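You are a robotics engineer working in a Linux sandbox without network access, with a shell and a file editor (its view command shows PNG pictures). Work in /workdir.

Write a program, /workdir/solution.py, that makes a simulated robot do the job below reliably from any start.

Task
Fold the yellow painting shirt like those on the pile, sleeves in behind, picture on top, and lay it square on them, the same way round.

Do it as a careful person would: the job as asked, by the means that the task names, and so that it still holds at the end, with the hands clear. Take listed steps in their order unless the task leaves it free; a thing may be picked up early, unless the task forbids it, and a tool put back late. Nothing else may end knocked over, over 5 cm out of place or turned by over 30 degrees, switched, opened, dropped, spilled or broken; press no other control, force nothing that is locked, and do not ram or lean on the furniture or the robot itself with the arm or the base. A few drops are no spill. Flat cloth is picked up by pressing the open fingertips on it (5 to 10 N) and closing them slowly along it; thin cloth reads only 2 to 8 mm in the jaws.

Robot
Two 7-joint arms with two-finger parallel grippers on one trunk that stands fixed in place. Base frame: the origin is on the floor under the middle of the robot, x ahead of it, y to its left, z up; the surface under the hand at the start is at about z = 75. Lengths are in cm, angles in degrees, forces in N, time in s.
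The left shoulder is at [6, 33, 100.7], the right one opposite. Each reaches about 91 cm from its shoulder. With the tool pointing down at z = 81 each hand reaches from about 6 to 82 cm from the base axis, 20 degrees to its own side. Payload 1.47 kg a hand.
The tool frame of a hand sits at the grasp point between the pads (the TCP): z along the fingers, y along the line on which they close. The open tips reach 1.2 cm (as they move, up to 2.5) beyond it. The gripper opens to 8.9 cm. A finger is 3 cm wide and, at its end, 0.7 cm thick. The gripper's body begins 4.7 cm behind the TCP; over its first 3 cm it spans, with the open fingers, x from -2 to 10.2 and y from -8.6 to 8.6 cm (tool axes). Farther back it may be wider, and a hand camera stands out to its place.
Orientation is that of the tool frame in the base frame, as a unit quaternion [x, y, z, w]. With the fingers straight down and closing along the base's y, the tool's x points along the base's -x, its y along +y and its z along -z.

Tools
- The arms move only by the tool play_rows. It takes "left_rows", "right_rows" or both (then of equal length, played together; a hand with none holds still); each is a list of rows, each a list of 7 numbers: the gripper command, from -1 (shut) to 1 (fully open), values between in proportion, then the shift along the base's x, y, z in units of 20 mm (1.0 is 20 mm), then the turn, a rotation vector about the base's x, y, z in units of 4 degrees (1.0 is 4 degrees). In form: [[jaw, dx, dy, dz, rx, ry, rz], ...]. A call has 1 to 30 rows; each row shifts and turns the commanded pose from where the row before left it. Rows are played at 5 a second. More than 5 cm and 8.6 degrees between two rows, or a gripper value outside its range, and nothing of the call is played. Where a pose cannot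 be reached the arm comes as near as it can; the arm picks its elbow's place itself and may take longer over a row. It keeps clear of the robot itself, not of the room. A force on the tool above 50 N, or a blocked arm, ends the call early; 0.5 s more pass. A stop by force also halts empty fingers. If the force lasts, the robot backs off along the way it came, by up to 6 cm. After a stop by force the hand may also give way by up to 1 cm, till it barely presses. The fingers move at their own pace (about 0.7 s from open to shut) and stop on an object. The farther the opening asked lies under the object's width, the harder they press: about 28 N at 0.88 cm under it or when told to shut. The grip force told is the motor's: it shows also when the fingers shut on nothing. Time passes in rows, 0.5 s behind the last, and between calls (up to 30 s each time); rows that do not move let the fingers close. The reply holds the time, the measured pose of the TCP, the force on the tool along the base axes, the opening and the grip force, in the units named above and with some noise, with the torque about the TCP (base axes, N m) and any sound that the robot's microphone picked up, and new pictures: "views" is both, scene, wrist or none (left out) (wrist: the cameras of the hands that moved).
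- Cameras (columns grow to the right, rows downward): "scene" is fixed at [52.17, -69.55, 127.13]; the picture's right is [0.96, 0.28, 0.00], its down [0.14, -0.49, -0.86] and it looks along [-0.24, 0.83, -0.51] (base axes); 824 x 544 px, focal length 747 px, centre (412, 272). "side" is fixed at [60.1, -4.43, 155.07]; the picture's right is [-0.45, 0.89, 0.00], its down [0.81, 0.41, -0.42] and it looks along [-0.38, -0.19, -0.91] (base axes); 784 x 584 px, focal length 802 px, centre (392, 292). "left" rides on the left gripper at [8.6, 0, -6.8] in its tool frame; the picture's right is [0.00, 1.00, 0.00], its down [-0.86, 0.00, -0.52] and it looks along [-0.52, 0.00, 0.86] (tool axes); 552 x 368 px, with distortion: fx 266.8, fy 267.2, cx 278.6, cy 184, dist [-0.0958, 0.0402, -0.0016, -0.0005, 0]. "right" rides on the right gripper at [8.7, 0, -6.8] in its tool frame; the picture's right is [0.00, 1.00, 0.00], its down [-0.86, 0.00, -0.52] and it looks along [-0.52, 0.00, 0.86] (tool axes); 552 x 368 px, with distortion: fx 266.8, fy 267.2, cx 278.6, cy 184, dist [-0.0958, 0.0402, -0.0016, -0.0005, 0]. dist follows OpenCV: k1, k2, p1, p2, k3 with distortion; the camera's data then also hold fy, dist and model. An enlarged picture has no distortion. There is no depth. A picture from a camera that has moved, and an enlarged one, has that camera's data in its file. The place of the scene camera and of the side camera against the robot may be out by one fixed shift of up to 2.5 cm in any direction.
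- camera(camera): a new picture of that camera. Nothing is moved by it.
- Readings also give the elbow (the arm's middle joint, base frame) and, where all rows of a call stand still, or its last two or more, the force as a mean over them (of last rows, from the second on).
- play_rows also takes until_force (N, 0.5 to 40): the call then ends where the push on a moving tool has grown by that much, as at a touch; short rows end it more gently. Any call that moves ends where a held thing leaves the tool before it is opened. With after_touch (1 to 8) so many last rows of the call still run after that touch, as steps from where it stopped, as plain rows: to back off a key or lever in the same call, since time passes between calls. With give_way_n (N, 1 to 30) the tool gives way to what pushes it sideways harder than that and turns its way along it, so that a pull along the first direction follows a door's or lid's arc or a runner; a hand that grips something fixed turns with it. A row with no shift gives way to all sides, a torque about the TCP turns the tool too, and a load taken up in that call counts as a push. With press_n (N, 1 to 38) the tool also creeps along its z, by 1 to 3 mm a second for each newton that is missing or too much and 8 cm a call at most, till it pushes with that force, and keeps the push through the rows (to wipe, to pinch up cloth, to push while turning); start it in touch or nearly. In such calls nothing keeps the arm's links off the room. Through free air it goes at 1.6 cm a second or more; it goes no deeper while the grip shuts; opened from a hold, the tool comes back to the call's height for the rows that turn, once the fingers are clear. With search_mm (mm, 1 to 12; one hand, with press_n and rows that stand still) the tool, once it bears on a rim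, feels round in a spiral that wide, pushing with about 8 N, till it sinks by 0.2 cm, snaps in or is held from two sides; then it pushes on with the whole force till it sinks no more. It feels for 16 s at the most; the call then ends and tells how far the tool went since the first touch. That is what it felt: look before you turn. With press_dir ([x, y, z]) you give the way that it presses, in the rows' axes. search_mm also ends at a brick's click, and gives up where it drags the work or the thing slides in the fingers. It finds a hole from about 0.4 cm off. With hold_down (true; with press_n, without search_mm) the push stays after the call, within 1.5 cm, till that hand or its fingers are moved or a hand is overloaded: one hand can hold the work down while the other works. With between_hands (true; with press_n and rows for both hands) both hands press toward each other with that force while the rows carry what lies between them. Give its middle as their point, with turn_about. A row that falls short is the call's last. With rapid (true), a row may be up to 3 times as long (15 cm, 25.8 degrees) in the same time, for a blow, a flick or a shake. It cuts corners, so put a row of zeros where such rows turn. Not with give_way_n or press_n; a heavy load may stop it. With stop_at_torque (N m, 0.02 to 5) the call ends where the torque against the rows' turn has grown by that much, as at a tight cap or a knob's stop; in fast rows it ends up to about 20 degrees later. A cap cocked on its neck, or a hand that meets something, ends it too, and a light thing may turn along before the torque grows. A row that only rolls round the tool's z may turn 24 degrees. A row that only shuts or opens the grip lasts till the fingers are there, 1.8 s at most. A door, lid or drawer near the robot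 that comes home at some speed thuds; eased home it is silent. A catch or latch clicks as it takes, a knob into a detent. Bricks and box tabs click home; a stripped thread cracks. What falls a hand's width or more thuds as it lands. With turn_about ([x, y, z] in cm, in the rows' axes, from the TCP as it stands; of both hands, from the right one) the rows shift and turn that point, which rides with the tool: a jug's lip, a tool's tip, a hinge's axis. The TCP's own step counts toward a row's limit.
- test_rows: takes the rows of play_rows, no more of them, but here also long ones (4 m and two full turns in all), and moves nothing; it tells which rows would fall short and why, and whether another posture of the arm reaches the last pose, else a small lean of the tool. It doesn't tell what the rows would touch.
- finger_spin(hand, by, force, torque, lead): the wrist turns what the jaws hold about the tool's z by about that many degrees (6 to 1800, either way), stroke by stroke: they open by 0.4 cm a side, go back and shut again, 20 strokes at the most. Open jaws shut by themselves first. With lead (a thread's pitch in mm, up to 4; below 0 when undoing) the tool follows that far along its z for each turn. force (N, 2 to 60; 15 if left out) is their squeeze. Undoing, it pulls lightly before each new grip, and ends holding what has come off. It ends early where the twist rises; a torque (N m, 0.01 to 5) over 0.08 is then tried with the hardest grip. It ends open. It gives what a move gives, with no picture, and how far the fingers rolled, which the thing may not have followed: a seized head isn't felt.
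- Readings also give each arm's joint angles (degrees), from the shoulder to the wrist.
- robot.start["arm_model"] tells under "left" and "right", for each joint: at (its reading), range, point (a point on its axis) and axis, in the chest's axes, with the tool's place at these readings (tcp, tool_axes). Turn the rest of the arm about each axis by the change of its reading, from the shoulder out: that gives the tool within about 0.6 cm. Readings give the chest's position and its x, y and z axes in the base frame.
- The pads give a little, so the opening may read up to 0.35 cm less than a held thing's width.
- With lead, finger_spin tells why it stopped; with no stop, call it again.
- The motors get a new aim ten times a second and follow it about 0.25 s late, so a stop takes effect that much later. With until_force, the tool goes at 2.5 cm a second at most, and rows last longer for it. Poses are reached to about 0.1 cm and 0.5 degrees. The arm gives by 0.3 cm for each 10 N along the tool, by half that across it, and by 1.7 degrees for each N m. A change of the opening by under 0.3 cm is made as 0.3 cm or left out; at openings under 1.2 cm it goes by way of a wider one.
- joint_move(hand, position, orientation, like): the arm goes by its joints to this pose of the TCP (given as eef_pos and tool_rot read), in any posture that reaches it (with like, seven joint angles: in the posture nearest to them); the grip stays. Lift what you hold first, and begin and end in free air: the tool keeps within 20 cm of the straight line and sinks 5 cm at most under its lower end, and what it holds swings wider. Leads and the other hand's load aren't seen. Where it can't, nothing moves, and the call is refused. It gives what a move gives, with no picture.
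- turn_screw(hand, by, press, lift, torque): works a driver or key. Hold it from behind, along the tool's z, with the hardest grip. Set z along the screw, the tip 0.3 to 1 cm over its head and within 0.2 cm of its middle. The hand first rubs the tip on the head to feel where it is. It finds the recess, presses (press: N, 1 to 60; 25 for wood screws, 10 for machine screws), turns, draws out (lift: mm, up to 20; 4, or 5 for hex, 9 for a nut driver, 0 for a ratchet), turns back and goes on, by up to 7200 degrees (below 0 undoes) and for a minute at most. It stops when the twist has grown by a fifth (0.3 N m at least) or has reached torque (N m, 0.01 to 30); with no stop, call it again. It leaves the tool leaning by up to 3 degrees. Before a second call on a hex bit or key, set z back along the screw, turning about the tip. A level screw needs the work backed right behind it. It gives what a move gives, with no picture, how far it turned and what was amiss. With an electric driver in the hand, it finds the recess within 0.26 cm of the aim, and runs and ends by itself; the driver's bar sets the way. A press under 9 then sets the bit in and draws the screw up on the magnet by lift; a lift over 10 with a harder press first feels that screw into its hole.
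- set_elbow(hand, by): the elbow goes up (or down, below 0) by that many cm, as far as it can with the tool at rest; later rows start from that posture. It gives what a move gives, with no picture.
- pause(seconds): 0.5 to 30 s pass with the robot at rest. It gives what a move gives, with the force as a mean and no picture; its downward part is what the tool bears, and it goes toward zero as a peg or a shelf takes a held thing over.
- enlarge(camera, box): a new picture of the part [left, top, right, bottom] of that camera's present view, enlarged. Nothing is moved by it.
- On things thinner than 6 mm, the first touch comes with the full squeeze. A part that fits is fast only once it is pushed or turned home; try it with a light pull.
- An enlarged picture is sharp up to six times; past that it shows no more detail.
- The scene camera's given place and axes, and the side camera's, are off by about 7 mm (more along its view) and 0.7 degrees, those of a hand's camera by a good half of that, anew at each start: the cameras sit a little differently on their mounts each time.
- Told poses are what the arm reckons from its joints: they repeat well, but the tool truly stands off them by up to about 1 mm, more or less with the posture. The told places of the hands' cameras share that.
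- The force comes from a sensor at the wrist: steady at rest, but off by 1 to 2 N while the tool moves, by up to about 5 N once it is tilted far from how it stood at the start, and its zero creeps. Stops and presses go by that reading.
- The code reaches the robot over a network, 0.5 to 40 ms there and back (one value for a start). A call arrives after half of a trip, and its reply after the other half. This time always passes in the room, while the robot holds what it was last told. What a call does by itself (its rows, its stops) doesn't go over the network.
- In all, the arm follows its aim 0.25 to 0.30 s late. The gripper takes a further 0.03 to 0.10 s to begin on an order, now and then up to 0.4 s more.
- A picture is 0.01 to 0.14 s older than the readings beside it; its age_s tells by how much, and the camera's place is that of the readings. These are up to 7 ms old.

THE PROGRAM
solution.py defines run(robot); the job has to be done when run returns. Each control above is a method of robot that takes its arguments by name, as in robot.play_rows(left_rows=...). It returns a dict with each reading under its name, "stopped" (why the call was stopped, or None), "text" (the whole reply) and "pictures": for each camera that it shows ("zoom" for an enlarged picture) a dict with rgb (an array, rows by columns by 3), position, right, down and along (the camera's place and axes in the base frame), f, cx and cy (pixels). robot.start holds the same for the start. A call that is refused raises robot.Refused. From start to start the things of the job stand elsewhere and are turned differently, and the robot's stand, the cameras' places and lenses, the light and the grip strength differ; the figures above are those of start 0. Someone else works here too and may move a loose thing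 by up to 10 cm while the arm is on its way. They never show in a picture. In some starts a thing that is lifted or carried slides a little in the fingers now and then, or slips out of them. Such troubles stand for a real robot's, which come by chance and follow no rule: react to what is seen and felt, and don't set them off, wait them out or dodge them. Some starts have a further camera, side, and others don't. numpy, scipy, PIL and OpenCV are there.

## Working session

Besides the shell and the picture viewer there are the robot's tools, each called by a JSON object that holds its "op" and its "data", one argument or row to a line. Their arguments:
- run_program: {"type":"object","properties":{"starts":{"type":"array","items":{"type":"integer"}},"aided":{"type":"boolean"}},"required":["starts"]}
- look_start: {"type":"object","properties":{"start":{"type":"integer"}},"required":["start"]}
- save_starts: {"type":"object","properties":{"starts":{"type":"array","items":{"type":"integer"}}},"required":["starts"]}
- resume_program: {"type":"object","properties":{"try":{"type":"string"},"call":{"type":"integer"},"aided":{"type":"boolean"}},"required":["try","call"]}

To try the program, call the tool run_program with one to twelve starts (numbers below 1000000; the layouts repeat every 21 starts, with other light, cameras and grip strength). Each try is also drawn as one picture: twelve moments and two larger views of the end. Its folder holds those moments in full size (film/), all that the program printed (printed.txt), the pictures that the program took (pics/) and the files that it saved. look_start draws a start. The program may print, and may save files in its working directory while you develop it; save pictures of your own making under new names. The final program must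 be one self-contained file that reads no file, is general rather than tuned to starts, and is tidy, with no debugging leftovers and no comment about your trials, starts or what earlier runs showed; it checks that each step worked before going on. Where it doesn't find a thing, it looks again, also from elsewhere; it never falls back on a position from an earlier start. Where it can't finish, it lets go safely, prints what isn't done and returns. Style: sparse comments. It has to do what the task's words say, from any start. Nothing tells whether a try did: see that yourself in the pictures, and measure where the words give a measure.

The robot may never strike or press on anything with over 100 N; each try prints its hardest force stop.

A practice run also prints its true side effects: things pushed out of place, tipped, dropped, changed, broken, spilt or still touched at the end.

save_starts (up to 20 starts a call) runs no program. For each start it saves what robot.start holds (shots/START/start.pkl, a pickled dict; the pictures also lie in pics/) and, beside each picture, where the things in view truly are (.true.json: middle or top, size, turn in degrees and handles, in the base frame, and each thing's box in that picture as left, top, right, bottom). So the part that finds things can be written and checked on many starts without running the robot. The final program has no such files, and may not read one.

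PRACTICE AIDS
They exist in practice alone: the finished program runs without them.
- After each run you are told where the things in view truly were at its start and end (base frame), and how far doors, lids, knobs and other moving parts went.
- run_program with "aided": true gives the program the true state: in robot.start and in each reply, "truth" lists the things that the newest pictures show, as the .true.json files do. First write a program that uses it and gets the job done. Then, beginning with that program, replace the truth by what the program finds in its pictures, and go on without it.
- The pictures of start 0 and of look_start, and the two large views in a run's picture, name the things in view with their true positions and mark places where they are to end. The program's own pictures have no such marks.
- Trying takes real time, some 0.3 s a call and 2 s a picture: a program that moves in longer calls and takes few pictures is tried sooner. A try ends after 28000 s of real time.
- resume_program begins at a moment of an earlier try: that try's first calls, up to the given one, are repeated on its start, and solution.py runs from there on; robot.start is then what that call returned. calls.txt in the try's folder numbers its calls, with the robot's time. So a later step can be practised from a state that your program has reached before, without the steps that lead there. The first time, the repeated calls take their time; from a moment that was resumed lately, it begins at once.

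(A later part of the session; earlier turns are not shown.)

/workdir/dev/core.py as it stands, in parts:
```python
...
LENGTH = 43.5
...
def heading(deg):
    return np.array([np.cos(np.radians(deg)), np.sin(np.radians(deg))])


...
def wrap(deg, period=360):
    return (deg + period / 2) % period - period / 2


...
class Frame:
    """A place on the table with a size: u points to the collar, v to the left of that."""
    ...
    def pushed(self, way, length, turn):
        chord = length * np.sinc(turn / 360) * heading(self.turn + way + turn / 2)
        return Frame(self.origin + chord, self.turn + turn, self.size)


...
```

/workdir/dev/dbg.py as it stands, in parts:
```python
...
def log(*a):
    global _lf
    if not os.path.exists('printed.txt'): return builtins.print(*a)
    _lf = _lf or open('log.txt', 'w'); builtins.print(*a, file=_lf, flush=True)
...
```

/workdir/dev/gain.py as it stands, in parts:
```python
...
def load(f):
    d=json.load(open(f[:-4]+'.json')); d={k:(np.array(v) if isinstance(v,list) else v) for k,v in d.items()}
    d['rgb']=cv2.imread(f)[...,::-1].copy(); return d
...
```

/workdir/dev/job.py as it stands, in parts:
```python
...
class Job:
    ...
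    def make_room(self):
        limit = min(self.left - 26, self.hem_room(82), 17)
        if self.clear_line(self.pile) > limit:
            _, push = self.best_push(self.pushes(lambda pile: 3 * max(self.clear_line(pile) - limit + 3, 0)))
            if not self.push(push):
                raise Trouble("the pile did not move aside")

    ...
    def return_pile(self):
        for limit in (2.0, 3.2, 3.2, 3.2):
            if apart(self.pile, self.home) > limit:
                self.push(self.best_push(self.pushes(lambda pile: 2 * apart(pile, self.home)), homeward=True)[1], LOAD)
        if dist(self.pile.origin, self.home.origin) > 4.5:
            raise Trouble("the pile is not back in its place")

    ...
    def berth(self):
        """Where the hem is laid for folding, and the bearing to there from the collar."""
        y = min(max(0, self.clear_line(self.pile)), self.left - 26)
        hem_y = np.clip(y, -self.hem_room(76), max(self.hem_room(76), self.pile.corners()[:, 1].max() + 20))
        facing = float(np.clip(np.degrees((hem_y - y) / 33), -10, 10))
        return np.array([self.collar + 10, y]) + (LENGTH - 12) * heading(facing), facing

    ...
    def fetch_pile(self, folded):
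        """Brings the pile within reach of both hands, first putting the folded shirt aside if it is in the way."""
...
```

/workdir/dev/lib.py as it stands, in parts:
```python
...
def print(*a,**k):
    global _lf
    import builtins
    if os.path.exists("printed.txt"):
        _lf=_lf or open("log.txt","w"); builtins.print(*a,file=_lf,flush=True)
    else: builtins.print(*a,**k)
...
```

```bash
cd /workdir; cat dev/sum.sh; sh dev/sum.sh 070 2>&1 | cut -c1-220 | head -150
```

```text
for d in $(ls -d runs/$1_start* | sort -t t -k3 -n); do echo "== ${d##*start}: $(grep -E '^>> (hang_out|lay_by|let_go|fold_sides|fold_hem|transfer|push|clear_pile|heap)|^!!|^HEM|^#|^<< inspect' $d/log.txt | awk '/^#/{t=$3; sub(/t=/,"",t); sub(/\..*/,"",t); next} /^HEM/{for(i=1;i<=NF;i++) if($i=="area") printf "[%s%s%s] ",$(i-1),($(i+3)>8?"u":""),($(i+5)=="True"?"*":""); next} /^!!/{printf "!%s:%s ", $3,$NF; next} /^<</{printf "<%s>@%s ", $3,t; next} /push.*None/{next} {n=$2; sub(/lay_by_/,"",n); if(n=="fold_sides") n=n "@" t; printf "%s ", n} END{printf "T=%s",t}')"; done
== 0: [-] hang_out [Hu] hem [H] hem [H*] hem [H*] hem [H*] fold_sides@180 fold_hem_over push transfer <1.10>@334 let_go clear_pile heap push [-u] hang_out [c] hang_out [c] sleeves [H] hem [H] hem [H*] hem [H*] hem [H*] f
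== 3: push [-] hang_out [-] hang_out [-u] hang_out [c] sleeves [H] hem [H] hem [H*] hem [H*] hem [H*] fold_sides@350 fold_hem_over push transfer <0.87>@518 let_go clear_pile heap heap push [-u] hang_out [Hu] hem [H] hem 
== 8: [-] hang_out [-u] hang_out [cu] hang_out [c] sleeves [-] hang_out [-] hang_out [c] sleeves [H] hem [H] hem [H*] hem [H*] hem [H*] fold_sides@407 fold_hem_over push transfer <0.47>@567 push <0.72>@610 T=620
== 10: push [-] hang_out [-u] hang_out [cu] sleeves [H] hem [Hu] hem [H*] hem [H*] hem [H*] hem [H*] fold_sides@324 fold_hem_over transfer <0.19>@447 push <0.30>@477 T=494
== 12: [-] hang_out !lay:fingers let_go [-] hang_out !hang_out:fingers let_go [-] hang_out [-] hang_out [c] sleeves [H] hem [H] hem [H*] hem [H*] hem [H*] fold_sides@330 fold_hem_over push transfer <0.80>@497 let_go clea
== 16: [-] hang_out [-] hang_out [H] hem [Hu] hem [H*] hem [H*] hem [H*] hem [H*] fold_sides@270 fold_hem_over push transfer <1.20>@453 let_go clear_pile heap push [-u] hang_out [-] hang_out [-u] hang_out [c] sleeves [H]
== 24: push [-] hang_out [-u] hang_out [c] sleeves [H] hem [H] hem [H*] hem [H*] hem [H*] fold_sides@272 fold_hem_over push transfer <1.02>@436 let_go clear_pile heap heap push [-u] hang_out [cu] hang_out [cu] sleeves [H
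== 37: [-] hang_out [Hu] hem [Hu] hem [Hu] hem [H*] hem [H*] hem [H*] hem [H*] fold_sides@228 fold_hem_over push transfer <0.36>@382 push <0.46>@425 T=430
== 127: [-] hang_out [-] hang_out [-] hang_out [-] hang_out [cu] sleeves [H] hem [Hu] hem [H] hem [H*] hem [H*] hem [H*] fold_sides@393 fold_hem_over transfer <0.50>@521 T=542
== 130: [-] hang_out [-] hang_out [Hu] hem [H] hem [H*] hem [H*] hem [H*] fold_sides@234 fold_hem_over push transfer <0.41>@398 push <0.82>@441 T=451
== 167: push [-] hang_out [cu] sleeves [H] hem [Hu] hem [H*] hem [H*] hem [H*] hem [H*] fold_sides@244 fold_hem_over transfer <0.78>@382 let_go clear_pile heap [cu] hang_out [cu] sleeves [c] sleeves [H] hem [H] hem [H*] 
== 169: [-] hang_out [Hu] hem [Hu] hem [Hu] hem [H*] hem [H*] hem [H*] hem [H*] fold_sides@218 fold_hem_over transfer <0.62>@328 T=340
```

```bash
cd /workdir; for s in 0 3 16 24 12 167; do echo "== $s"; grep -E "EYES|table|TROUBLE|STACK|<< inspect|<< measure|<< find_folded|STOP" runs/070_start$s/log.txt | grep -v "feel_height" | cut -c1-190; done
```

```text
== 0
EYES ['left']
<< measure_pile True F([ 36.5 -57.7],-5,[22.2 18.5]) []
<< table (19.2,85.6,22.4)
<< find_folded F([38.2 -3.5],-179,[21.7 18.8]) F([ 36.5 -57.7],-5,[22.2 18.5]) []
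<< find_folded F([38.2 -3.4],-179,[21.7 19. ]) F([ 35.6 -41.8],13,[22.2 18.5]) []
STACK edges [ 1.1  0.4 -0.8  1. ] print [ 2.7 -2. ] size [0.8 2. ] turn 1 jut 0.39 area 0.98 collar -2.6
<< inspect 1.10 F([ 35.6 -41.8],13,[22.2 18.5]) []
#186 push t=409.8(+4.2,7r) R=1048 |r [ 34.2 -35.5  77.4] e=2.3 F[0.9 1.4 2. ] w=8.92 J[-19,-8,18,163,-10,30,-96] STOP stopped in row 7 (right hand): the force on the tool changed by as much 
<< find_folded F([38.3 -2.7],-178,[21.7 19.6]) F([ 36.2 -46. ],6,[22.2 18.5]) []
<< find_folded F([38.2 -2.6],-178,[22.  19.5]) F([ 35.4 -42. ],13,[22.2 18.5]) []
STACK edges [ 1.   0.8 -0.8 -0.2] print [ 3.1 -0.3] size [0.8 1.1] turn -1 jut 0.25 area 0.98 collar -1.0
<< inspect 1.24 F([ 35.4 -42. ],13,[22.2 18.5]) []
#399 push t=899.3(+4.3,7r) R=2012 |r [ 34.4 -36.   77.3] e=2.1 F[0.4 1.8 2.5] w=8.92 J[-20,-7,18,162,-10,30,-97] STOP stopped in row 7 (right hand): the force on the tool changed by as much 
== 3
EYES ['left']
<< measure_pile True F([68.6 -5.4],34,[22.6 18.6]) []
<< table (33.0,100.2,60.8)
<< find_folded F([41.7 13.3],-178,[22.8 19.3]) F([ 74.1 -18.2],14,[22.6 18.6]) []
<< find_folded F([41.7 13.3],-178,[22.9 19.4]) F([62.7 -3.7],63,[22.6 18.6]) []
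STACK edges [-1.1  0.5  0.8  1.1] print [-1.9 -1.9] size [0.3 2.2] turn -0 jut 0.50 area 0.88 collar -1.8
<< inspect 0.87 F([62.7 -3.7],63,[22.6 18.6]) []
<< find_folded F([41.7 15.1],177,[21.6 18.8]) F([ 72.9 -18. ],15,[22.6 18.6]) []
<< find_folded F([41.6 15. ],178,[21.7 19. ]) F([62.7 -5.1],60,[22.6 18.6]) []
STACK edges [-1.3  1.7  0.9  0.1] print [-1.  -0.8] size [0.  2.4] turn 1 jut 0.45 area 0.97 collar -0.4
<< inspect 0.98 F([62.7 -5.1],60,[22.6 18.6]) []
== 16
EYES ['left']
<< measure_pile True F([ 66.7 -63.4],-27,[21.4 18.7]) []
<< table (33.4,99.0,11.6)
<< find_folded F([ 40.7 -14.6],-174,[21.1 18.9]) F([ 66.7 -63.4],-27,[21.4 18.7]) []
<< find_folded F([ 40.6 -14.6],-173,[21.1 18.9]) F([ 64.3 -30.5],36,[21.4 18.7]) []
STACK edges [-0.7 -0.2  0.8  0.6] print [-1.1  0.3] size [0.6 1. ] turn -1 jut 0.55 area 0.90 collar -3.0
<< inspect 1.20 F([ 64.3 -30.5],36,[21.4 18.7]) []
<< find_folded F([ 41.3 -14.4],-173,[21.6 19.2]) F([ 70.3 -49.2],8,[21.4 18.7]) []
<< find_folded F([ 41.1 -14.5],-173,[21.7 19.2]) F([65.3 -7.5],8,[21.4 18.7]) []
STACK edges [-0.6 -0.   1.3  1. ] print [-1.4 -1. ] size [1.2 1.3] turn -2 jut 0.30 area 0.92 collar -2.2
<< inspect 0.88 F([65.3 -7.5],8,[21.4 18.7]) []
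== 24
EYES ['right']
<< measure_pile True F([68.7 -5.7],34,[22.6 18.6]) []
<< table (33.4,99.8,60.6)
<< find_folded F([43.4 12.9],-180,[21.8 19. ]) F([ 74.5 -18.7],16,[22.6 18.6]) []
<< find_folded F([43.5 12.9],-180,[22. 19.]) F([63.2 -5.5],64,[22.6 18.6]) []
STACK edges [-0.4  1.4  0.5  0.6] print [0.3 0.1] size [0.7 2.5] turn -1 jut 0.54 area 0.96 collar -0.4
<< inspect 1.02 F([63.2 -5.5],64,[22.6 18.6]) []
<< find_folded F([43.5 12.2],179,[22.  18.8]) F([ 73.6 -18.9],15,[22.6 18.6]) []
#394 push t=935.9(+4.5,10r) R=2154 |r [ 76.7 -31.6  76.9] e=0.3 F[0.8 0.6 1.2] w=8.84 J[0,56,3,67,-3,50,78] STOP stopped in row 10 (right hand): the force on the tool changed by as much as w
<< find_folded F([43.6 12.3],179,[21.9 18.7]) F([63.2 -6.7],63,[22.6 18.6]) []
STACK edges [0.6 0.8 0.2 1. ] print [1.4 1.2] size [1.1 2.4] turn -2 jut 0.90 area 0.98 collar 0.2
<< inspect 0.98 F([63.2 -6.7],63,[22.6 18.6]) []
== 12
EYES ['left']
<< measure_pile True F([ 59.9 -63.7],11,[21.9 18.5]) []
<< table (28.8,94.0,12.2)
!! TROUBLE lay the cloth slipped from the fingers
#53 haul t=110.3(+3.6,14r) R=291 |l [ 44.5 -27.2 132.3] e=0.3 F[-0.5  0.2  1. ] w=0.0 J[52,21,9,57,-5,49,57] STOP stopped in row 14 (left hand): the held thing left the tool; the commanded p
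!! TROUBLE hang_out the cloth slipped from the fingers
<< find_folded F([ 36.9 -13.7],-180,[22.2 18.2]) F([ 59.9 -63.8],11,[21.9 18.5]) []
<< find_folded F([ 36.9 -13.6],-180,[22.2 18.2]) F([ 49.6 -36.9],35,[21.9 18.5]) []
STACK edges [-0.9 -0.5  1.   0.2] print [-1.3 -1.2] size [0.7 0.1] turn 1 jut 0.17 area 0.94 collar -2.0
<< inspect 0.80 F([ 49.6 -36.9],35,[21.9 18.5]) []
<< find_folded F([ 37.8 -13.8],-179,[21.8 17.6]) F([ 59.  -50.7],33,[21.9 18.5]) []
<< find_folded F([ 37.6 -13.8],-179,[21.9 17.6]) F([ 49.8 -37.4],37,[21.9 18.5]) []
STACK edges [-0.9  0.4  1.4 -1.3] print [-1.   0.2] size [ 1.1 -0.3] turn -0 jut 0.37 area 0.99 collar -0.2
<< inspect 0.54 F([ 49.8 -37.4],37,[21.9 18.5]) []
STACK edges [-0.3  1.7 -0.1 -0.3] print [ 0.4 -0.4] size [0.2 0.1] turn 0 jut 0.31 area 1.03 collar 0.8
<< inspect 0.66 F([ 59.1 -63.8],8,[21.9 18.5]) []
== 167
EYES ['right']
<< measure_pile True F([ 46. -22.],32,[22.2 18.3]) []
<< table (18.4,84.6,46.0)
<< find_folded F([36.6 14.8],178,[22.6 18.5]) F([ 47.2 -24. ],32,[22.2 18.3]) []
STACK edges [-1.  -0.   1.5 -0.4] print [-1.9  0.2] size [1.1 0.2] turn 2 jut 0.40 area 0.96 collar 0.2
<< inspect 0.78 F([ 47.3 -23.9],32,[22.2 18.3]) []
<< find_folded F([36.6 15.6],180,[22.2 18.4]) F([ 47.  -23.6],30,[22.2 18.3]) []
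STACK edges [-0.9 -0.2  0.8 -0.2] print [-1.5 -0.6] size [0.3 0.2] turn -1 jut 0.20 area 0.94 collar -1.2
<< inspect 0.60 F([ 47.1 -23.5],32,[22.2 18.3]) []
```

```bash
cd /workdir; ls runs/070_start0 | grep -E "_P|_z" | tr '\n' ' '; echo; grep -h "<< measure_pile" runs/05[0-4]_start*/log.txt 2>/dev/null | awk '{print $NF, $0}' | cut -c1-90 | sed 's/.*F(//' | head -30; python3 - <<'E'
import cv2,glob,numpy as np
rows=[]
for s in (0,16,3,24):
    fs=sorted(glob.glob(f'/workdir/runs/070_start{s}/v*_P*.jpg')+glob.glob(f'/workdir/runs/070_start{s}/v*_z*.jpg'),key=lambda f:(int(f.split('/v')[-1].split('_')[0]),f))
    sel=[fs[1]]
    for i,f in enumerate(fs):
        if 'Ppat' in f: sel+=[[g for g in fs[:i] if '_P' in g][-1],f]
    sel=sel[:5]
    ims=[]
    for f in sel:
        im=cv2.resize(cv2.imread(f),(330,330),interpolation=cv2.INTER_CUBIC); cv2.putText(im,f"{s} {f.split('/')[-1][:-4]}",(4,14),0,.5,(255,0,255),1); ims.append(im)
    while len(ims)<5: ims.append(ims[0]*0)
    rows.append(np.hstack(ims))
cv2.imwrite('/workdir/pics/a.png',np.vstack(rows))
E
```

```text
v01_Pstart.jpg v02_Pstart.jpg v16_Pfold_hem_over.jpg v17_Ppush.jpg v19_Ppat.jpg v19_zside.jpg v21_Pheap.jpg v22_Ppush.jpg v39_Pfold_hem_over.jpg v40_Ppush.jpg v42_Ppat.jpg v42_zside.jpg v44_Pheap.jpg v45_Ppush.jpg 
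[ 36.3 -58.3],-5,[22.5 18.5]) [([36.0, -58.2, 78.1], -5.0), 
[ 37.6 -41.8],22,[22. 18.]) [([37.6, -41.8, 78.1], 21.0), ([
[ 41.2 -51.9],14,[21.8 18. ]) [([41.9, -52.3, 78.1], 13.0), 
[ 58.6 -49. ],-9,[22.4 18.4]) [([59.0, -48.6, 78.1], -10.0)
[ 45.4 -34.6],8,[22.9 18.8]) [([45.2, -34.8, 78.1], 7.0), ([4
[ 45.1 -37.9],-12,[22.5 18.5]) [([44.8, -38.0, 78.1], -12.0
[ 62.3 -43. ],30,[22.2 18.3]) [([62.3, -43.4, 78.1], 30.0), 
[ 55.5 -41.2],21,[22.3 18.3]) [([55.1, -41.5, 78.1], 20.0), 
[ 48.6 -43.1],8,[22.5 18.5]) [([48.2, -43.4, 78.1], 8.0), ([4
[ 50.2 -45.3],-2,[22.8 18.6]) [([50.5, -45.3, 78.1], -3.0), 
[ 37.1 -39.7],4,[22.5 18.7]) [([37.9, -39.9, 78.1], 4.0), ([3
[ 53.  -51.8],7,[22.5 18.7]) [([53.4, -51.9, 78.1], 8.0), ([5
[ 37.4 -42.3],22,[22.6 18.6]) [([37.6, -41.8, 78.1], 21.0), 
[69.3 -5.2],34,[22.4 18.4]) [([69.0, -5.6, 78.1], 34.0), ([6
[ 47.  -56.6],7,[22.3 18.2]) [([46.8, -56.5, 78.1], 7.0), ([4
[ 59.1 -49.2],-9,[22.8 18.8]) [([59.0, -48.6, 78.1], -10.0)
[ 48.7 -54.5],-5,[22.4 18.5]) [([48.8, -54.3, 78.1], -6.0), 
[ 45.  -37.8],-13,[22.2 18.4]) [([44.8, -38.0, 78.1], -12.0
[ 53.2 -12.9],-23,[22.1 18.3]) [([53.3, -13.2, 78.1], -24.0
[ 60.7 -63.8],11,[22.6 18.7]) [([60.4, -63.8, 78.1], 11.0), (
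[ 62.2 -43.1],31,[21.9 18.1]) [([62.3, -43.4, 78.1], 30.0), 
[ 62.8 -30.1],18,[22.3 18.4]) [([63.0, -31.0, 78.1], 17.0), 
[ 37.7 -40.1],5,[22.2 18.3]) [([37.9, -39.9, 78.1], 4.0), ([3
[ 46.  -21.9],32,[22.7 18.6]) [([46.5, -22.1, 78.1], 31.0), 
```

View /workdir/pics/a.png

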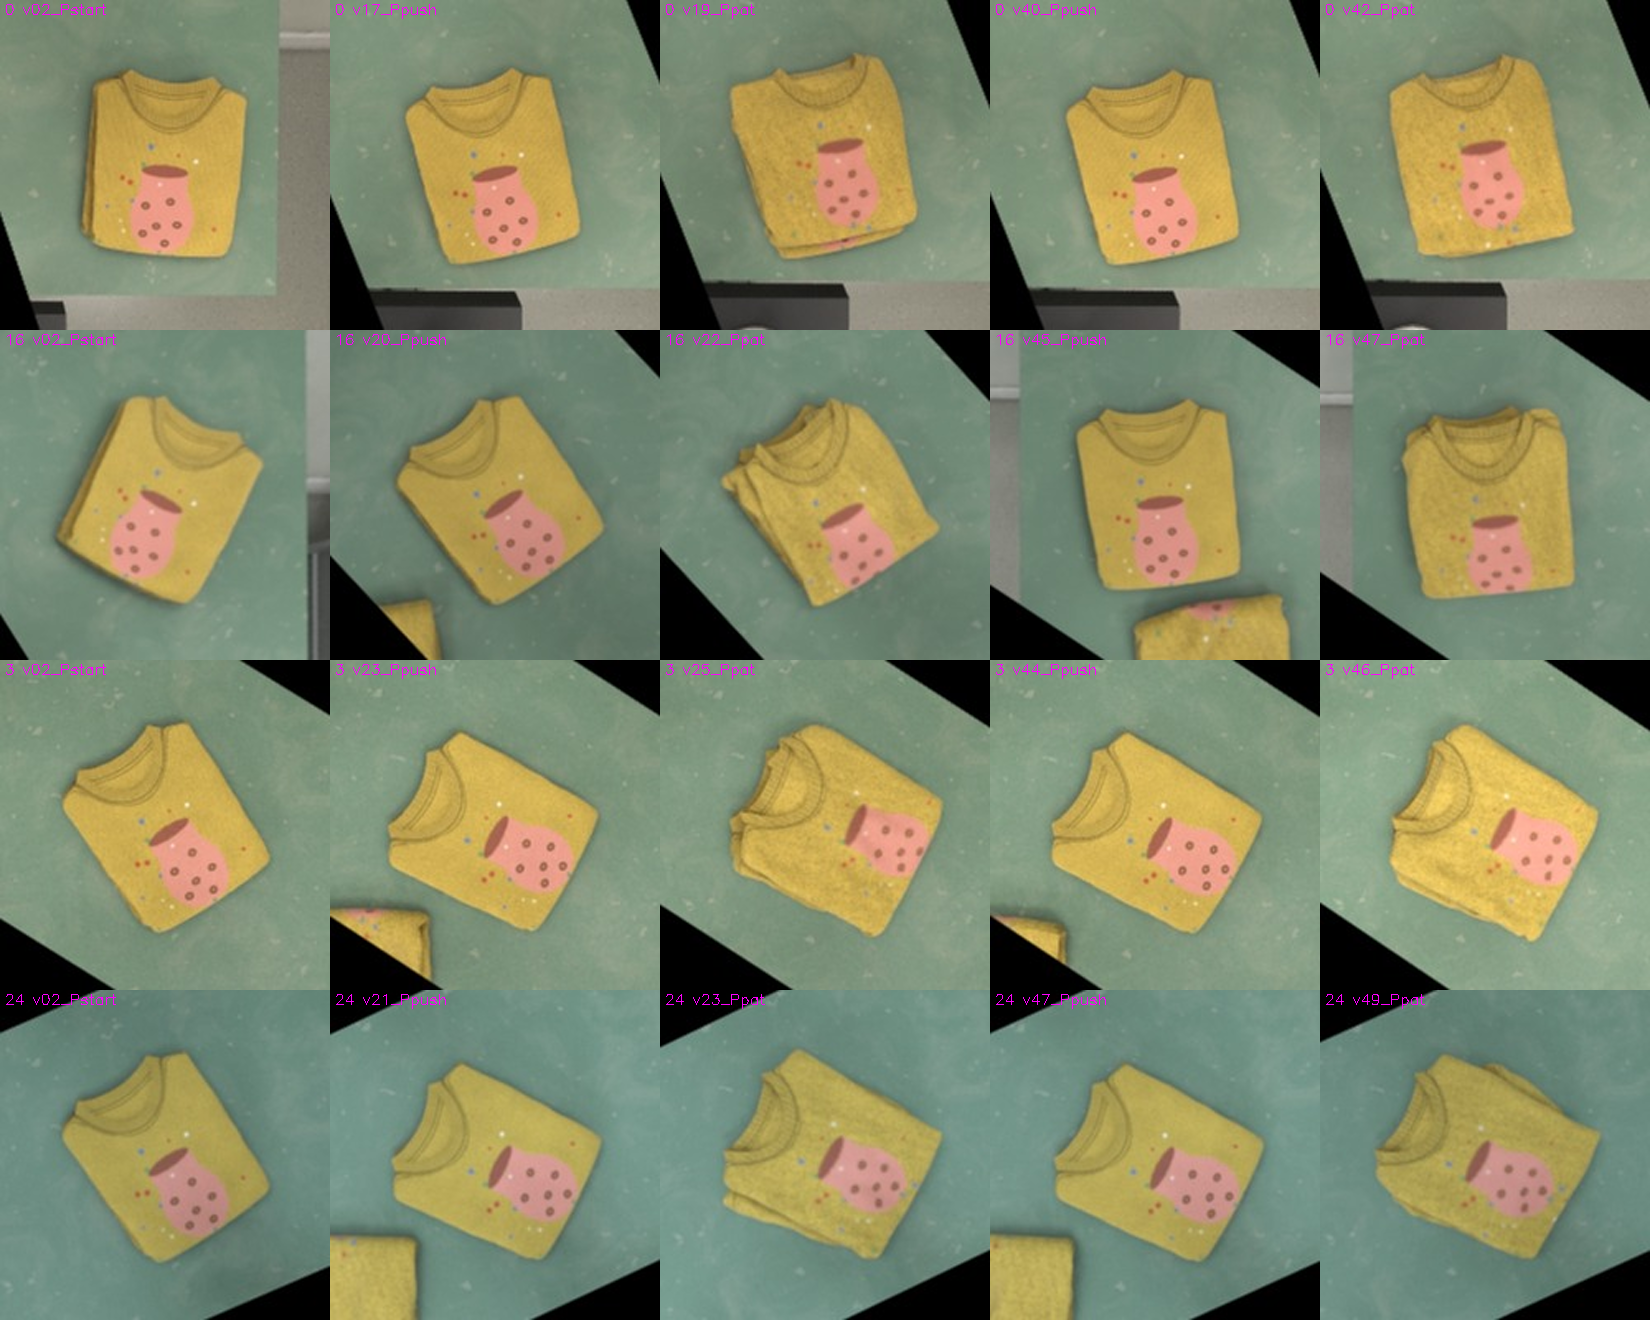

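```bash
cd /workdir; python3 - <<'E'
import glob,re,collections
R=collections.defaultdict(list)
for f in sorted(glob.glob('runs/0[4-7]?_start*/log.txt')):
    run=int(f[5:8]); s=int(f.split('start')[1].split('/')[0].split('_')[0])
    if run<45: continue
    L=open(f).read().split('\n'); last=None; fresh=False
    for i,l in enumerate(L):
        if l.startswith('>> pat'): fresh=True
        if l.startswith('STACK') and fresh:
            fresh=False
            m=re.search(r'print \[(.*?)\] size \[(.*?)\].*?jut (\S+)',l); c=re.search(r'collar (\S+)',l)
            nx=[x for x in L[i:i+8] if x.startswith('<< inspect')]
            sc=nx[0].split()[2] if nx else '?'; turn=re.search(r'\],(-?\d+),',nx[0])[1] if nx else '?'
            R[s%21].append(f"{run}:t{turn} w{m[2].split()[1]} p{','.join(m[1].split())} c{c and c[1]} <{sc}>")
for k in sorted(R): print(k,' | '.join(R[k]))
E
grep -A12 ">> transfer" runs/070_start24/log.txt | cut -c1-260 | head -24
```

```text
0 48:t15 w1.5 p3.1,-0.2 cNone <1.25> | 49:t14 w0.4 p3.,-2.1 cNone <1.22> | 70:t13 w2. p2.7,-2. c-2.6 <1.10> | 70:t13 w1.1 p3.1,-0.3 c-1.0 <1.24>
1 48:t22 w1.2 p2.2,-1.4 cNone <0.86> | 48:t22 w2.3 p1.,-1.7 cNone <0.97> | 51:t22 w0.1 p0.8,0.2 cNone <0.43> | 70:t21 w0.6 p1.2,0.8 c-1.2 <0.50> | 70:t22 w0.2 p1.5,-0.9 c-0.4 <0.62>
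2 49:t27 w1.4 p0.4,0.5 cNone <0.56>
3 51:t56 w2.1 p0.,-0.4 cNone <0.84> | 51:t54 w1.1 p2.,-1.4 cNone <0.82> | 70:t64 w2.5 p0.3,0.1 c-0.4 <1.02> | 70:t63 w2.4 p1.4,1.2 c0.2 <0.98> | 70:t63 w2.2 p-1.9,-1.9 c-1.8 <0.87> | 70:t60 w2.4 p-1.,-0.8 c-0.4 <0.98>
4 48:t10 w1.6 p3.9,-1. cNone <1.58> | 51:t8 w0.9 p-0.9,0.1 cNone <0.38> | 70:t10 w1. p0.4,-0.8 c-0.6 <0.41>
5 49:t17 w-0.2 p-0.1,1.3 cNone <0.53>
6 48:t29 w2.3 p3.1,-1.1 cNone <1.22> | 51:t29 w1.3 p1.6,-1.7 cNone <0.69>
7 49:t8 w1.3 p-0.5,0.6 cNone <0.55>
8 48:t9 w3.6 p3.4,0.4 cNone <1.46> | 51:t17 w1.4 p2.2,0.9 cNone <0.88> | 51:t17 w0.4 p-0.3,-0.7 cNone <0.45> | 70:t18 w1. p0.5,-1.2 c0.2 <0.47>
9 49:t0 w-0.1 p2.2,0. cNone <0.88> | 49:t-1 w0.3 p3.1,0.5 cNone <1.25> | 51:t1 w0.5 p0.,-0.3 cNone <0.21>
10 48:t-11 w1.1 p1.5,0.3 cNone <0.86> | 51:t-6 w1.2 p-2.5,-0. cNone <0.98> | 51:t-6 w-0.1 p-0.9,0.4 cNone <0.35> | 70:t-9 w0.1 p0.3,-0.4 c0.0 <0.19>
11 49:t12 w1.4 p0.3,-1.2 cNone <0.55>
12 48:t34 w3.5 p2.9,-0.6 cNone <1.40> | 51:t37 w1.7 p1.3,0.4 cNone <0.70> | 70:t35 w0.1 p-1.3,-1.2 c-2.0 <0.80> | 70:t37 w-0.3 p-1.,0.2 c-0.2 <0.54>
13 49:t33 w2.1 p0.,-0.4 cNone <0.85> | 49:t35 w2.6 p0.4,-1.3 cNone <1.05> | 51:t34 w0.1 p-1.3,-0.5 cNone <0.53>
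14 51:t22 w1.2 p1.5,1.9 cNone <0.76> | 51:t26 w1.9 p0.5,-1.4 cNone <0.86>
15 49:t24 w0.9 p0.2,-1.2 cNone <0.48>
16 48:t36 w2.2 p2.1,-1.1 cNone <0.88> | 49:t36 w0.7 p-0.4,-0.3 cNone <0.28> | 70:t36 w1. p-1.1,0.3 c-3.0 <1.20> | 70:t8 w1.3 p-1.4,-1. c-2.2 <0.88> | 70:t36 w0.8 p-0.9,0.5 c0.0 <0.36>
17 49:t11 w0.7 p0.9,0.2 cNone <0.34>
18 49:t2 w2.1 p0.2,0.2 cNone <0.86>
19 49:t2 w2.9 p0.2,3.2 cNone <1.27> | 49:t2 w3.4 p-1.4,-1. cNone <1.37> | 51:t4 w0.3 p-1.3,0.9 cNone <0.51>
20 48:t32 w1.3 p2.3,-1. cNone <0.93> | 51:t32 w1.7 p-0.1,2.1 cNone <0.84> | 51:t30 w-0.3 p-0.1,0.3 cNone <0.38> | 70:t32 w0.2 p-1.9,0.2 c0.2 <0.78> | 70:t32 w0.2 p-1.5,-0.6 c-1.2 <0.60>
>> transfer call 167 (F([43.5 12.9],-180,[22. 19.]),F([63.2 -5.5],64,[0. 0.]),79.2)
>> pinch call 167 ((32.6,{left:{p:[50.5 20.1 75. ],az:90.0,lean:[0. 0.]},right:{p:[50.5  6.  75.2],az:-90.0,lean:[-0.  8.]}},{left:([50.5 20.1],[-1.  0.]),right:([50.5  5.7],[-1.  0.])}))
#168 fly t=396.6(+3.5,10r) R=953 |l [53.3 20.4 84.5] e=0.2 F[ 0.9 -0.1  0.2] w=5.64 J[17,13,-2,122,1,45,104] |r [53.1  5.9 84.7] e=0.2 F[0.4 0.2 0. ] w=5.59 J[21,32,19,97,-5,47,131] 
#169 pinch t=398.6(+2.0,3r) R=961 |l [53.3 20.1 78.1] e=0.1 F[0.8 0.1 2.5] w=5.64 J[17,21,-2,124,1,35,105] |r [53.3  5.6 78.3] e=0.1 F[0.4 0.1 1.5] w=5.64 J[23,38,17,98,-7,40,131] 
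#170 pinch t=401.0(+2.4,9r) R=984 |l [50.8 20.  78.3] e=0.3 F[ 2.7 -0.5  8.7] w=0.73 J[18,17,-2,130,1,33,106] |r [50.8  5.8 78.3] e=0.4 F[2.4 0.2 8. ] w=0.75 J[24,35,18,104,-6,37,133] 
#171 haul t=404.6(+3.6,11r) R=1011 |l [ 55.1  20.1 102. ] e=0.7 F[ 0.4 -0.6  0.4] w=0.68 J[17,6,-2,100,0,74,104] |r [ 55.2   5.5 102. ] e=0.8 F[ 0.5  0.5 -0.3] w=0.73 J[23,28,18,74,-2,75,129] 
#172 haul t=408.2(+3.6,11r) R=1034 |l [ 61.7   8.1 102.7] e=0.1 F[ 1.1 -0.7 -0.4] w=0.65 J[32,28,-11,70,5,82,175] |r [ 74.    1.1 102.5] e=0.1 F[ 0.8  0.5 -2.5] w=0.68 J[11,45,27,55,-14,58,57] 
#173 haul t=411.8(+3.6,15r) R=1062 |l [53.3 -9.4 83.5] e=0.2 F[2.2 0.8 1.9] w=0.68 J[74,51,-48,80,39,67,176] |r [ 66.5 -16.   83.5] e=0.2 F[-0.2  1.4  2.8] w=0.68 J[-2,46,24,75,-13,68,47] 
#174 release t=414.0(+2.2,8r) R=1076 |l [ 50.7 -14.7  93. ] e=0.2 F[ 1.5 -0.1 -0.2] w=2.6 J[83,64,-79,64,62,92,175] |r [ 63.9 -21.2  92.8] e=0.3 F[-0.1  0.2  0.5] w=2.6 J[-9,34,26,79,-9,77,42] 
>> pat call 174 (F([63.2 -5.5],64,[22.6 18.6]),79.2)
#175 park t=417.8(+3.8,12r) R=1078 |l [ 28.2  64.  111.5] e=0.2 F[ 1.  -0.3 -0.1] w=2.6 J[92,21,-153,111,9,88,-9] 
#176 _by_joints t=422.7(+4.9,0r) R=1081 |l [ 28.   64.  111.4] F[ 0.9 -0.6  0.4] w=2.6 J[-53,-18,-2,111,-1,87,1] |r [ 64.  -21.2  92.9] F[0.  0.2 0.9] w=2.6 J[-9,34,26,79,-9,77,42] 
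#177 fly t=425.3(+2.6,6r) R=1082 |r [65.9 -4.7 88.5] e=0.2 F[ 0.3 -0.1  0.5] w=6.99 J[4,49,37,67,-28,73,-25] 
--
>> transfer call 401 (F([43.6 12.3],179,[21.9 18.7]),F([63.2 -6.8],63,[0. 0.]),79.2)
>> pinch call 401 ((32.6,{left:{p:[50.7 19.2 75. ],az:88.6,lean:[0. 0.]},right:{p:[50.4  5.4 75.2],az:-91.4,lean:[0.2 8. ]}},{left:([50.7 19.2],[-1.  0.]),right:([50.4  5.1],[-1.  0.])}))
#402 fly t=955.1(+2.6,10r) R=2169 |l [53.5 19.1 84.4] e=0.1 F[ 1.3 -0.5  0.1] w=5.59 J[9,14,8,121,-3,45,107] |r [53.3  5.  84.7] e=0.1 F[0.6 1.  1.2] w=5.56 J[22,31,17,98,-4,47,130] 
#403 pinch t=957.1(+2.0,3r) R=2175 |l [53.6 19.2 78.2] e=0.1 F[ 1.  -0.2  2.1] w=5.64 J[10,22,7,122,-4,36,107] |r [53.1  5.  78.2] e=0.1 F[0.9 0.4 2.4] w=5.56 J[22,37,17,100,-6,39,132] 
#404 pinch t=959.5(+2.4,9r) R=2189 |l [51.1 19.2 78.3] e=0.3 F[ 3.4 -0.5  8.9] w=0.73 J[10,18,7,129,-4,33,108] |r [50.5  5.3 78.2] e=0.3 F[2.5 0.8 9.1] w=0.75 J[23,34,18,106,-6,36,133] 
#405 haul t=963.1(+3.6,11r) R=2206 |l [ 55.4  19.3 102. ] e=0.7 F[ 1.  -1.4 -0.5] w=0.65 J[9,7,6,99,-1,74,105] |r [ 55.    4.8 101.9] e=0.7 F[0.7 1.7 0.5] w=0.73 J[22,26,18,76,-1,74,130] 
#406 haul t=966.7(+3.6,11r) R=2221 |l [ 62.1   6.7 102.7] e=0.1 F[ 1.7 -0.6 -0.4] w=0.6 J[33,31,-12,66,6,84,175] |r [ 73.9  -0.4 102.4] e=0.1 F[ 0.9  1.1 -1.8] w=0.68 J[10,45,26,54,-14,61,57] 
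#407 haul t=971.1(+4.4,15r) R=2244 |l [ 53.3 -10.8  83.2] e=0.1 F[ 2.6 -0.4  1.4] w=0.6 J[74,54,-49,76,41,68,176] |r [ 66.3 -17.2  83.3] e=0.1 F[-0.2  1.7  2.8] w=0.68 J[-4,45,24,76,-12,68,46] 
#408 release t=973.5(+2.4,8r) R=2252 |l [ 50.7 -15.9  92.8] e=0.1 F[ 0.8 -0.1  0.5] w=2.55 J[82,72,-90,59,74,98,175] |r [ 63.8 -22.4  93. ] e=0.1 F[0.4 0.5 1.9] w=2.55 J[-10,32,25,81,-9,76,42] 
>> pat call 408 (F([63.2 -6.7],63,[22.6 18.6]),79.2)
```

```bash
cd /workdir; cat dev/pushes.py; grep -E ">> push|find_pile|>> transfer|fetch" runs/070_start24/log.txt | cut -c1-150 | head -20
```

```text
import sys; sys.path.insert(0,'/workdir/dev')
from neck import *
for run in sys.argv[1:]:
  for d in sorted(glob.glob(f'/workdir/runs/{run}_start*')):
    prev=None;push=None
    for l in open(d+'/log.txt'):
        if l.startswith('>> push') and 'None' not in l: push=eval(l.split(' ',4)[4].strip().replace('))','),0)'))
        if l.startswith(('<< find_pile','<< inspect','<< measure_pile')):
            F=fr(re.search(r'F\(\[(.*?)\],(.*?),\[(.*?)\]',l)); T=eval(l[l.index(' [(')+1:]) if ' [(' in l else []
            rel=None
            if len(T)==2:
                G=Frame(T[0][0][:2],T[0][1]); rel=np.r_[G.local(T[1][0][:2]),T[1][1]-T[0][1]]
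            if push and prev is not None and prev[1] is not None and rel is not None:
                way,ln,tn=push[0]; P=prev[0]; ls=[np.linalg.norm(pusher('right',P.pushed(way,ln*s,tn*s),way)['lean']) for s in (0,.5,1)]
                dv=rel-prev[1]; print(d.split('start')[-1],push,np.round(ls),'rel',prev[1],'->',rel,'err',prev[2].local(P.origin), '<<<<' if dv[1]*way<-50 else '')
            push=None; prev=(F,rel,G if rel is not None else None)
>> push call 14 ((-90,14,-20))
>> find_pile call 20 (0.00)
<< find_pile True F([ 74.5 -18.7],16,[22.6 18.6]) []
>> fetch_pile call 155 (F([43.4 12.9],-180,[21.8 19. ]))
>> find_pile call 155 ()
<< find_pile True F([ 74.4 -18.7],16,[22.6 18.6]) []
>> push call 157 ((90,17,44))
>> find_pile call 163 (0.00)
<< find_pile True F([63.2 -5.5],64,[22.6 18.6]) []
>> transfer call 167 (F([43.5 12.9],-180,[22. 19.]),F([63.2 -5.5],64,[0. 0.]),79.2)
>> find_pile call 220 ()
<< find_pile True F([63.1 -5.5],63,[22.6 18.6]) []
>> push call 222 ((-90,18,-48))
>> find_pile call 228 (0.00)
<< find_pile True F([ 73.6 -18.9],15,[22.6 18.6]) []
>> fetch_pile call 389 (F([43.5 12.2],179,[22.  18.8]))
>> find_pile call 389 ()
<< find_pile True F([ 73.7 -18.9],15,[22.6 18.6]) []
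>> push call 391 ((90,16,44))
>> find_pile call 397 (0.00)
```

```bash
cd /workdir; cat > dev/plan3.py <<'E'
import sys,json
exec(open('/workdir/dev/core.py').read()+open('/workdir/dev/job.py').read())
T=json.load(open('/workdir/dev/tables.json'))
P={0:(36,-58.2,-5),1:(37.6,-41.8,21),2:(53.4,-51.9,8),3:(69,-5.6,34),4:(46.8,-56.5,7),5:(41.9,-52.3,13),6:(59,-48.6,-10),7:(45.2,-34.8,7),8:(48.8,-54.3,-6),9:(44.8,-38,-12),10:(53.3,-13.2,-24),11:(62.6,-22.7,-15),12:(60.4,-63.8,11),13:(62.3,-43.4,30),14:(63,-31,17),15:(55.1,-41.5,20),16:(67,-63.3,-26),17:(48.2,-43.4,8),18:(50.5,-45.3,-3),19:(37.9,-39.9,4),20:(46.5,-22.1,31)}
f=lambda F:f"({F.origin[0]:.0f},{F.origin[1]:.0f},{F.turn:.0f})"
ls=laying_strain
for k,(x,y,t) in P.items():
  out=[]
  for pen in map(float,sys.argv[1:]):
    laying_strain=lambda p:ls(p)+pen*max(abs(wrap(p.turn))-38,0)
    j=Job.__new__(Job); a,b,l,r=T[k]; j.table=np.array([(a,l),(b,l),(b,r),(a,r)],float); j.near,j.wall,j.left=a,b,r+3
    j.collar=float(np.clip(a-1.5,27,36)); j.home=j.pile=Frame((x,y),t,(22.5,18.6)); log=[]
    def push(p,load=0):
        if p: j.pile=j.pile.pushed(*p); log.append(f"{p}->{f(j.pile)}")
        return True
    j.push=push; j.follow_pile=lambda:None; j.transfer=lambda F,p,l:log.append('aside'+f(p)); j.find_folded=lambda t:None
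    j.make_room(); c,fa=j.berth(); folded=Frame(c-(LENGTH-12+2)*heading(fa),180+fa,(22,19))
    j.fetch_pile(folded); log.append(f"S={ls(j.pile):.1f} back"); j.return_pile(); out.append(' '.join(log))
  print(k,out[0]); [print('   *',o) for o in out[1:] if o!=out[0]]
E
python3 dev/plan3.py 0 0.2 0.4
```

```text
0 (90, 17, 16)->(35,-41,11) S=1.9 back (-90, 17, -16)->(36,-58,-5)
1 S=0.0 back
2 (90, 22, 0)->(50,-30,8) S=0.0 back (-90, 22, 0)->(53,-52,8)
3 (-90, 13, -24)->(74,-18,10) (90, 19, 52)->(63,-3,62) S=0.6 back (-90, 7, -16)->(69,-7,46)
   * (-90, 13, -24)->(74,-18,10) (90, 11, 16)->(70,-7,26) S=4.2 back (90, 2, 4)->(70,-5,30)
   * (-90, 13, -24)->(74,-18,10) (90, 11, 16)->(70,-7,26) S=4.2 back (90, 2, 4)->(70,-5,30)
4 (90, 20, 4)->(44,-37,11) S=0.0 back (-90, 20, -4)->(47,-56,7)
5 (90, 12, 0)->(39,-41,13) S=0.0 back (-90, 12, 0)->(42,-52,13)
6 (90, 18, 40)->(56,-31,30) S=0.0 back (-90, 18, -40)->(59,-49,-10)
7 S=0.3 back
8 (90, 20, 20)->(47,-34,14) S=0.0 back (-90, 20, -20)->(49,-54,-6)
9 (90, 6, 12)->(45,-32,0) S=0.0 back (-90, 6, -12)->(45,-38,-12)
10 (-90, 13, 8)->(49,-25,-16) S=0.8 back (90, 13, -8)->(53,-13,-24)
11 (90, 9, 24)->(63,-14,9) S=0.0 back (-90, 9, -24)->(63,-23,-15)
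12 (90, 30, 16)->(51,-36,27) S=0.0 back (-90, 30, -16)->(60,-64,11)
13 (90, 14, 0)->(55,-31,30) S=0.0 back (-90, 14, 0)->(62,-43,30)
14 (90, 10, 0)->(60,-21,17) S=0.0 back (-90, 10, 0)->(63,-31,17)
15 (90, 10, 0)->(52,-32,20) S=0.0 back (-90, 10, 0)->(55,-42,20)
16 (90, 37, 60)->(65,-28,34) S=3.5 back (-90, 37, -60)->(67,-63,-26)
17 (90, 9, 4)->(47,-35,12) S=0.0 back (-90, 9, -4)->(48,-43,8)
18 (90, 18, 4)->(51,-27,1) S=0.0 back (-90, 18, -4)->(51,-45,-3)
19 S=2.4 back
20 S=0.0 back
```

```bash
cd /workdir; grep -A13 ">> transfer" runs/070_start0/log.txt | cut -c1-280; grep -E "STRIP" runs/070_start0/log.txt; python3 - <<'E'
import cv2,glob,numpy as np
fs=sorted(glob.glob('/workdir/runs/070_start0/v*.jpg'),key=lambda f:(int(f.split('/v')[-1].split('_')[0]),f))
n=lambda f:int(f.split('/v')[-1].split('_')[0])
sel=[f for f in fs if n(f) in (14,15,19,37,38,42)]
ims=[]
for f in sel:
    im=cv2.resize(cv2.imread(f),(400,400),interpolation=cv2.INTER_CUBIC); cv2.putText(im,f"{f.split('/')[-1][:-4]}",(4,14),0,.5,(255,0,255),1); ims.append(im)
cv2.imwrite('/workdir/pics/a.png',np.vstack([np.hstack(ims[:4]),np.hstack(ims[4:8])]))
E
```

```text
>> transfer call 135 (F([38.2 -3.4],-179,[21.7 19. ]),F([ 35.6 -41.8],13,[0. 0.]),79.1)
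>> pinch call 135 ((32.6,{left:{p:[45.   3.6 75.2],az:90.8,lean:[ 0.1 -8. ]},right:{p:[ 45.2 -10.5  75. ],az:-89.2,lean:[ 0. -0.]}},{left:([45.   3.9],[-1. -0.]),right:([ 45.2 -10.5],[-1. -0.])}))
#136 fly t=293.8(+3.5,10r) R=735 |l [47.7  4.1 84.6] e=0.1 F[-0.3  0.   0. ] w=5.6 J[39,14,-7,123,13,40,114] |r [ 48.  -10.6  84.4] e=0.1 F[-0.2  0.9  0.2] w=5.55 J[24,11,4,125,-1,44,118] 
#137 pinch t=295.7(+1.9,3r) R=744 |l [47.7  3.9 78.3] e=0.0 F[-0.5 -0.2  1.8] w=5.6 J[38,22,-5,124,17,32,111] |r [ 47.9 -10.4  78.1] e=0.1 F[0.  0.1 1.7] w=5.55 J[24,19,4,127,-2,34,119] 
#138 pinch t=298.1(+2.4,9r) R=767 |l [45.2  3.7 78.2] e=0.4 F[ 1.1 -0.2  9.4] w=0.32 J[40,19,-5,129,16,28,112] |r [ 45.4 -10.3  78.2] e=0.3 F[1.1 1.1 9.5] w=0.68 J[26,15,4,133,-2,32,120] 
#139 haul t=301.6(+3.5,11r) R=795 |l [ 49.7   4.  101.6] e=0.7 F[ 0.  -0.7 -0.1] w=0.32 J[38,6,-8,102,8,68,118] |r [ 49.8 -10.5 101.6] e=0.7 F[-0.3  1.3 -0.2] w=0.56 J[24,4,3,104,0,73,117] 
#140 haul t=305.5(+3.9,13r) R=821 |l [ 44.8 -31.2 102.2] e=0.2 F[-0.3 -1.6  0.7] w=0.32 J[59,42,-2,56,4,60,160] |r [ 48.4 -46.1 102.3] e=0.1 F[-0.6  2.1  0.1] w=0.56 J[4,-7,-20,115,-3,71,62] 
#141 haul t=309.8(+4.3,15r) R=858 |l [ 26.3 -36.2  83.2] e=0.1 F[ 0.4 -0.6  0.9] w=0.32 J[74,54,-2,60,2,58,175] |r [ 29.8 -50.5  83.3] e=0.1 F[0.2 1.6 1.2] w=0.56 J[-8,-23,-31,161,-18,41,54] 
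#142 release t=312.7(+2.9,8r) R=869 |l [ 20.7 -37.4  92.8] e=0.1 F[-0.5 -0.1  0.2] w=2.6 J[88,48,-18,57,15,66,176] |r [ 24.1 -51.9  92.9] e=0.1 F[-0.4  0.6  0.2] w=2.56 J[-18,-46,-26,158,-20,66,49] 
>> pat call 142 (F([ 35.6 -41.8],13,[22.2 18.5]),79.1)
#143 park t=315.9(+3.2,13r) R=870 |l [ 37.9  45.  111.3] e=0.1 F[0.1 0.3 0.2] w=2.6 J[73,-62,-46,113,-43,112,47] 
#144 _by_joints t=318.4(+2.5,0r) R=872 |l [ 38.   45.1 111.5] F[-0.2 -0.3 -0.2] w=2.6 J[-20,-26,0,117,0,88,0] |r [ 24.1 -51.9  92.8] F[-0.5  0.8 -0.1] w=2.56 J[-18,-46,-26,158,-20,66,49] 
#145 fly t=320.1(+1.7,6r) R=873 |r [ 38.  -43.3  88.6] e=0.1 F[0.1 0.5 0.4] w=7.04 J[22,-25,-40,150,-20,52,-15] 
#146 pat t=322.3(+2.2,8r) R=880 |r [ 37.9 -43.2  87. ] e=0.2 F[0.2 0.9 0. ] w=7.04 J[21,-23,-39,152,-20,48,-15] 
--
>> transfer call 348 (F([38.2 -2.6],-178,[22.  19.5]),F([ 33.9 -41.4],13,[0. 0.]),79.1)
>> pinch call 348 ((32.6,{left:{p:[45.  5. 75.],az:91.5,lean:[-0.  0.]},right:{p:[45.4 -9.6 75.2],az:-88.5,lean:[-0.2  8. ]}},{left:([45.  5.],[-1. -0.]),right:([45.4 -9.9],[-1. -0.])}))
#349 fly t=787.7(+3.4,10r) R=1807 |l [47.7  5.  84.4] e=0.1 F[-0.3  0.1 -0.5] w=5.64 J[62,18,-29,119,12,46,117] |r [48.1 -9.9 84.7] e=0.1 F[-0.1  0.7  0.3] w=5.6 J[-30,18,57,128,-12,40,123] 
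#350 pinch t=789.6(+1.9,3r) R=1812 |l [47.8  5.1 78.1] e=0.1 F[-0.7  0.   1.2] w=5.64 J[59,25,-26,120,18,38,113] |r [48.2 -9.8 78.3] e=0.1 F[0.1 0.7 1.2] w=5.6 J[-20,26,46,128,-22,32,129] 
#351 pinch t=792.0(+2.4,9r) R=1826 |l [45.3  4.9 78.2] e=0.4 F[ 2.2 -0.3 10. ] w=0.72 J[62,22,-26,126,16,35,115] |r [45.6 -9.7 78.3] e=0.4 F[2.3 0.6 9.2] w=0.72 J[-22,22,48,134,-20,28,130] 
#352 haul t=795.5(+3.5,11r) R=1844 |l [ 49.7   5.3 101.8] e=0.7 F[ 0.  -0.9 -1. ] w=0.64 J[60,9,-30,98,5,74,121] |r [ 50.1  -9.8 102.1] e=0.5 F[-0.1  1.3  0. ] w=0.68 J[-35,4,61,107,5,69,113] 
#353 haul t=798.6(+3.1,13r) R=1857 |l [ 43.1 -30.7 102.4] e=0.1 F[ 0.  -2.1  0.2] w=0.64 J[72,43,-23,55,18,65,156] |r [ 47.1 -46.1 102.5] e=0.1 F[-0.3  2.2  0.4] w=0.68 J[-51,-6,28,113,10,78,51] 
#354 haul t=802.4(+3.8,15r) R=1875 |l [ 26.9 -35.2  85.2] e=3.1 F[ 0.1 -0.9 -0.7] w=0.64 J[82,56,-19,56,17,66,169] |r [ 29.4 -50.4  84.2] e=1.6 F[0.1 2.1 1. ] w=0.68 J[-43,-18,4,157,8,48,32] 
#355 release t=803.7(+1.3,8r) R=1881 |l [ 24.8 -35.6  85.4] e=10.0 F[-0.3  0.2 -0.6] w=2.6 J[84,55,-19,56,17,66,171] |r [ 26.4 -51.1  84.5] e=9.7 F[0.1 1.  0.3] w=2.6 J[-45,-22,1,160,6,50,28] 
#356 release t=805.0(+1.3,4r) R=1885 |l [ 24.7 -35.5  94.3] e=0.1 F[-0.1  0.  -0.8] w=2.6 J[85,48,-20,55,16,71,172] |r [ 26.4 -51.1  93.5] e=0.0 F[-0.1  1.   0.2] w=2.6 J[-47,-32,2,150,6,69,29] 
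>> pat call 356 (F([ 35.4 -42. ],13,[22.2 18.5]),79.1)
#357 park t=808.1(+3.1,12r) R=1887 |l [ 38.   44.9 111.3] e=0.2 F[ 0.2  0.4 -1.2] w=2.6 J[73,-61,-46,112,-43,112,48] 
#358 _by_joints t=810.6(+2.5,0r) R=1888 |l [ 38.1  45.  111.5] F[-0.2  0.1 -0.6] w=2.6 J[-20,-25,-1,117,0,88,0] |r [ 26.5 -51.1  93.5] F[0.1 0.8 0.3] w=2.6 J[-47,-32,2,150,6,69,29] 
#359 fly t=812.4(+1.8,6r) R=1889 |r [ 37.9 -43.5  88.5] e=0.1 F[0.  0.7 0.5] w=7.0 J[-20,-20,2,151,1,48,-33] 
STRIP 2:-7.6/8.2 6:-8.4/8.5 10:-8.7/8.5 14:-8.9/8.7 18:-9.1/8.9 22:-9.2/8.8 26:-9.4/8.2 30:-9.8/8.3 34:-10.1/8.5 38:-10.5/8.3 u -0.3 43.2
STRIP 2:-8.0/8.4 6:-8.8/8.7 10:-9.1/8.7 14:-9.5/8.5 18:-9.9/8.3 22:-10.0/8.0 26:-10.0/7.8 30:-10.2/7.3 34:-10.6/7.9 38:-10.9/8.1 u -0.2 43.1
```

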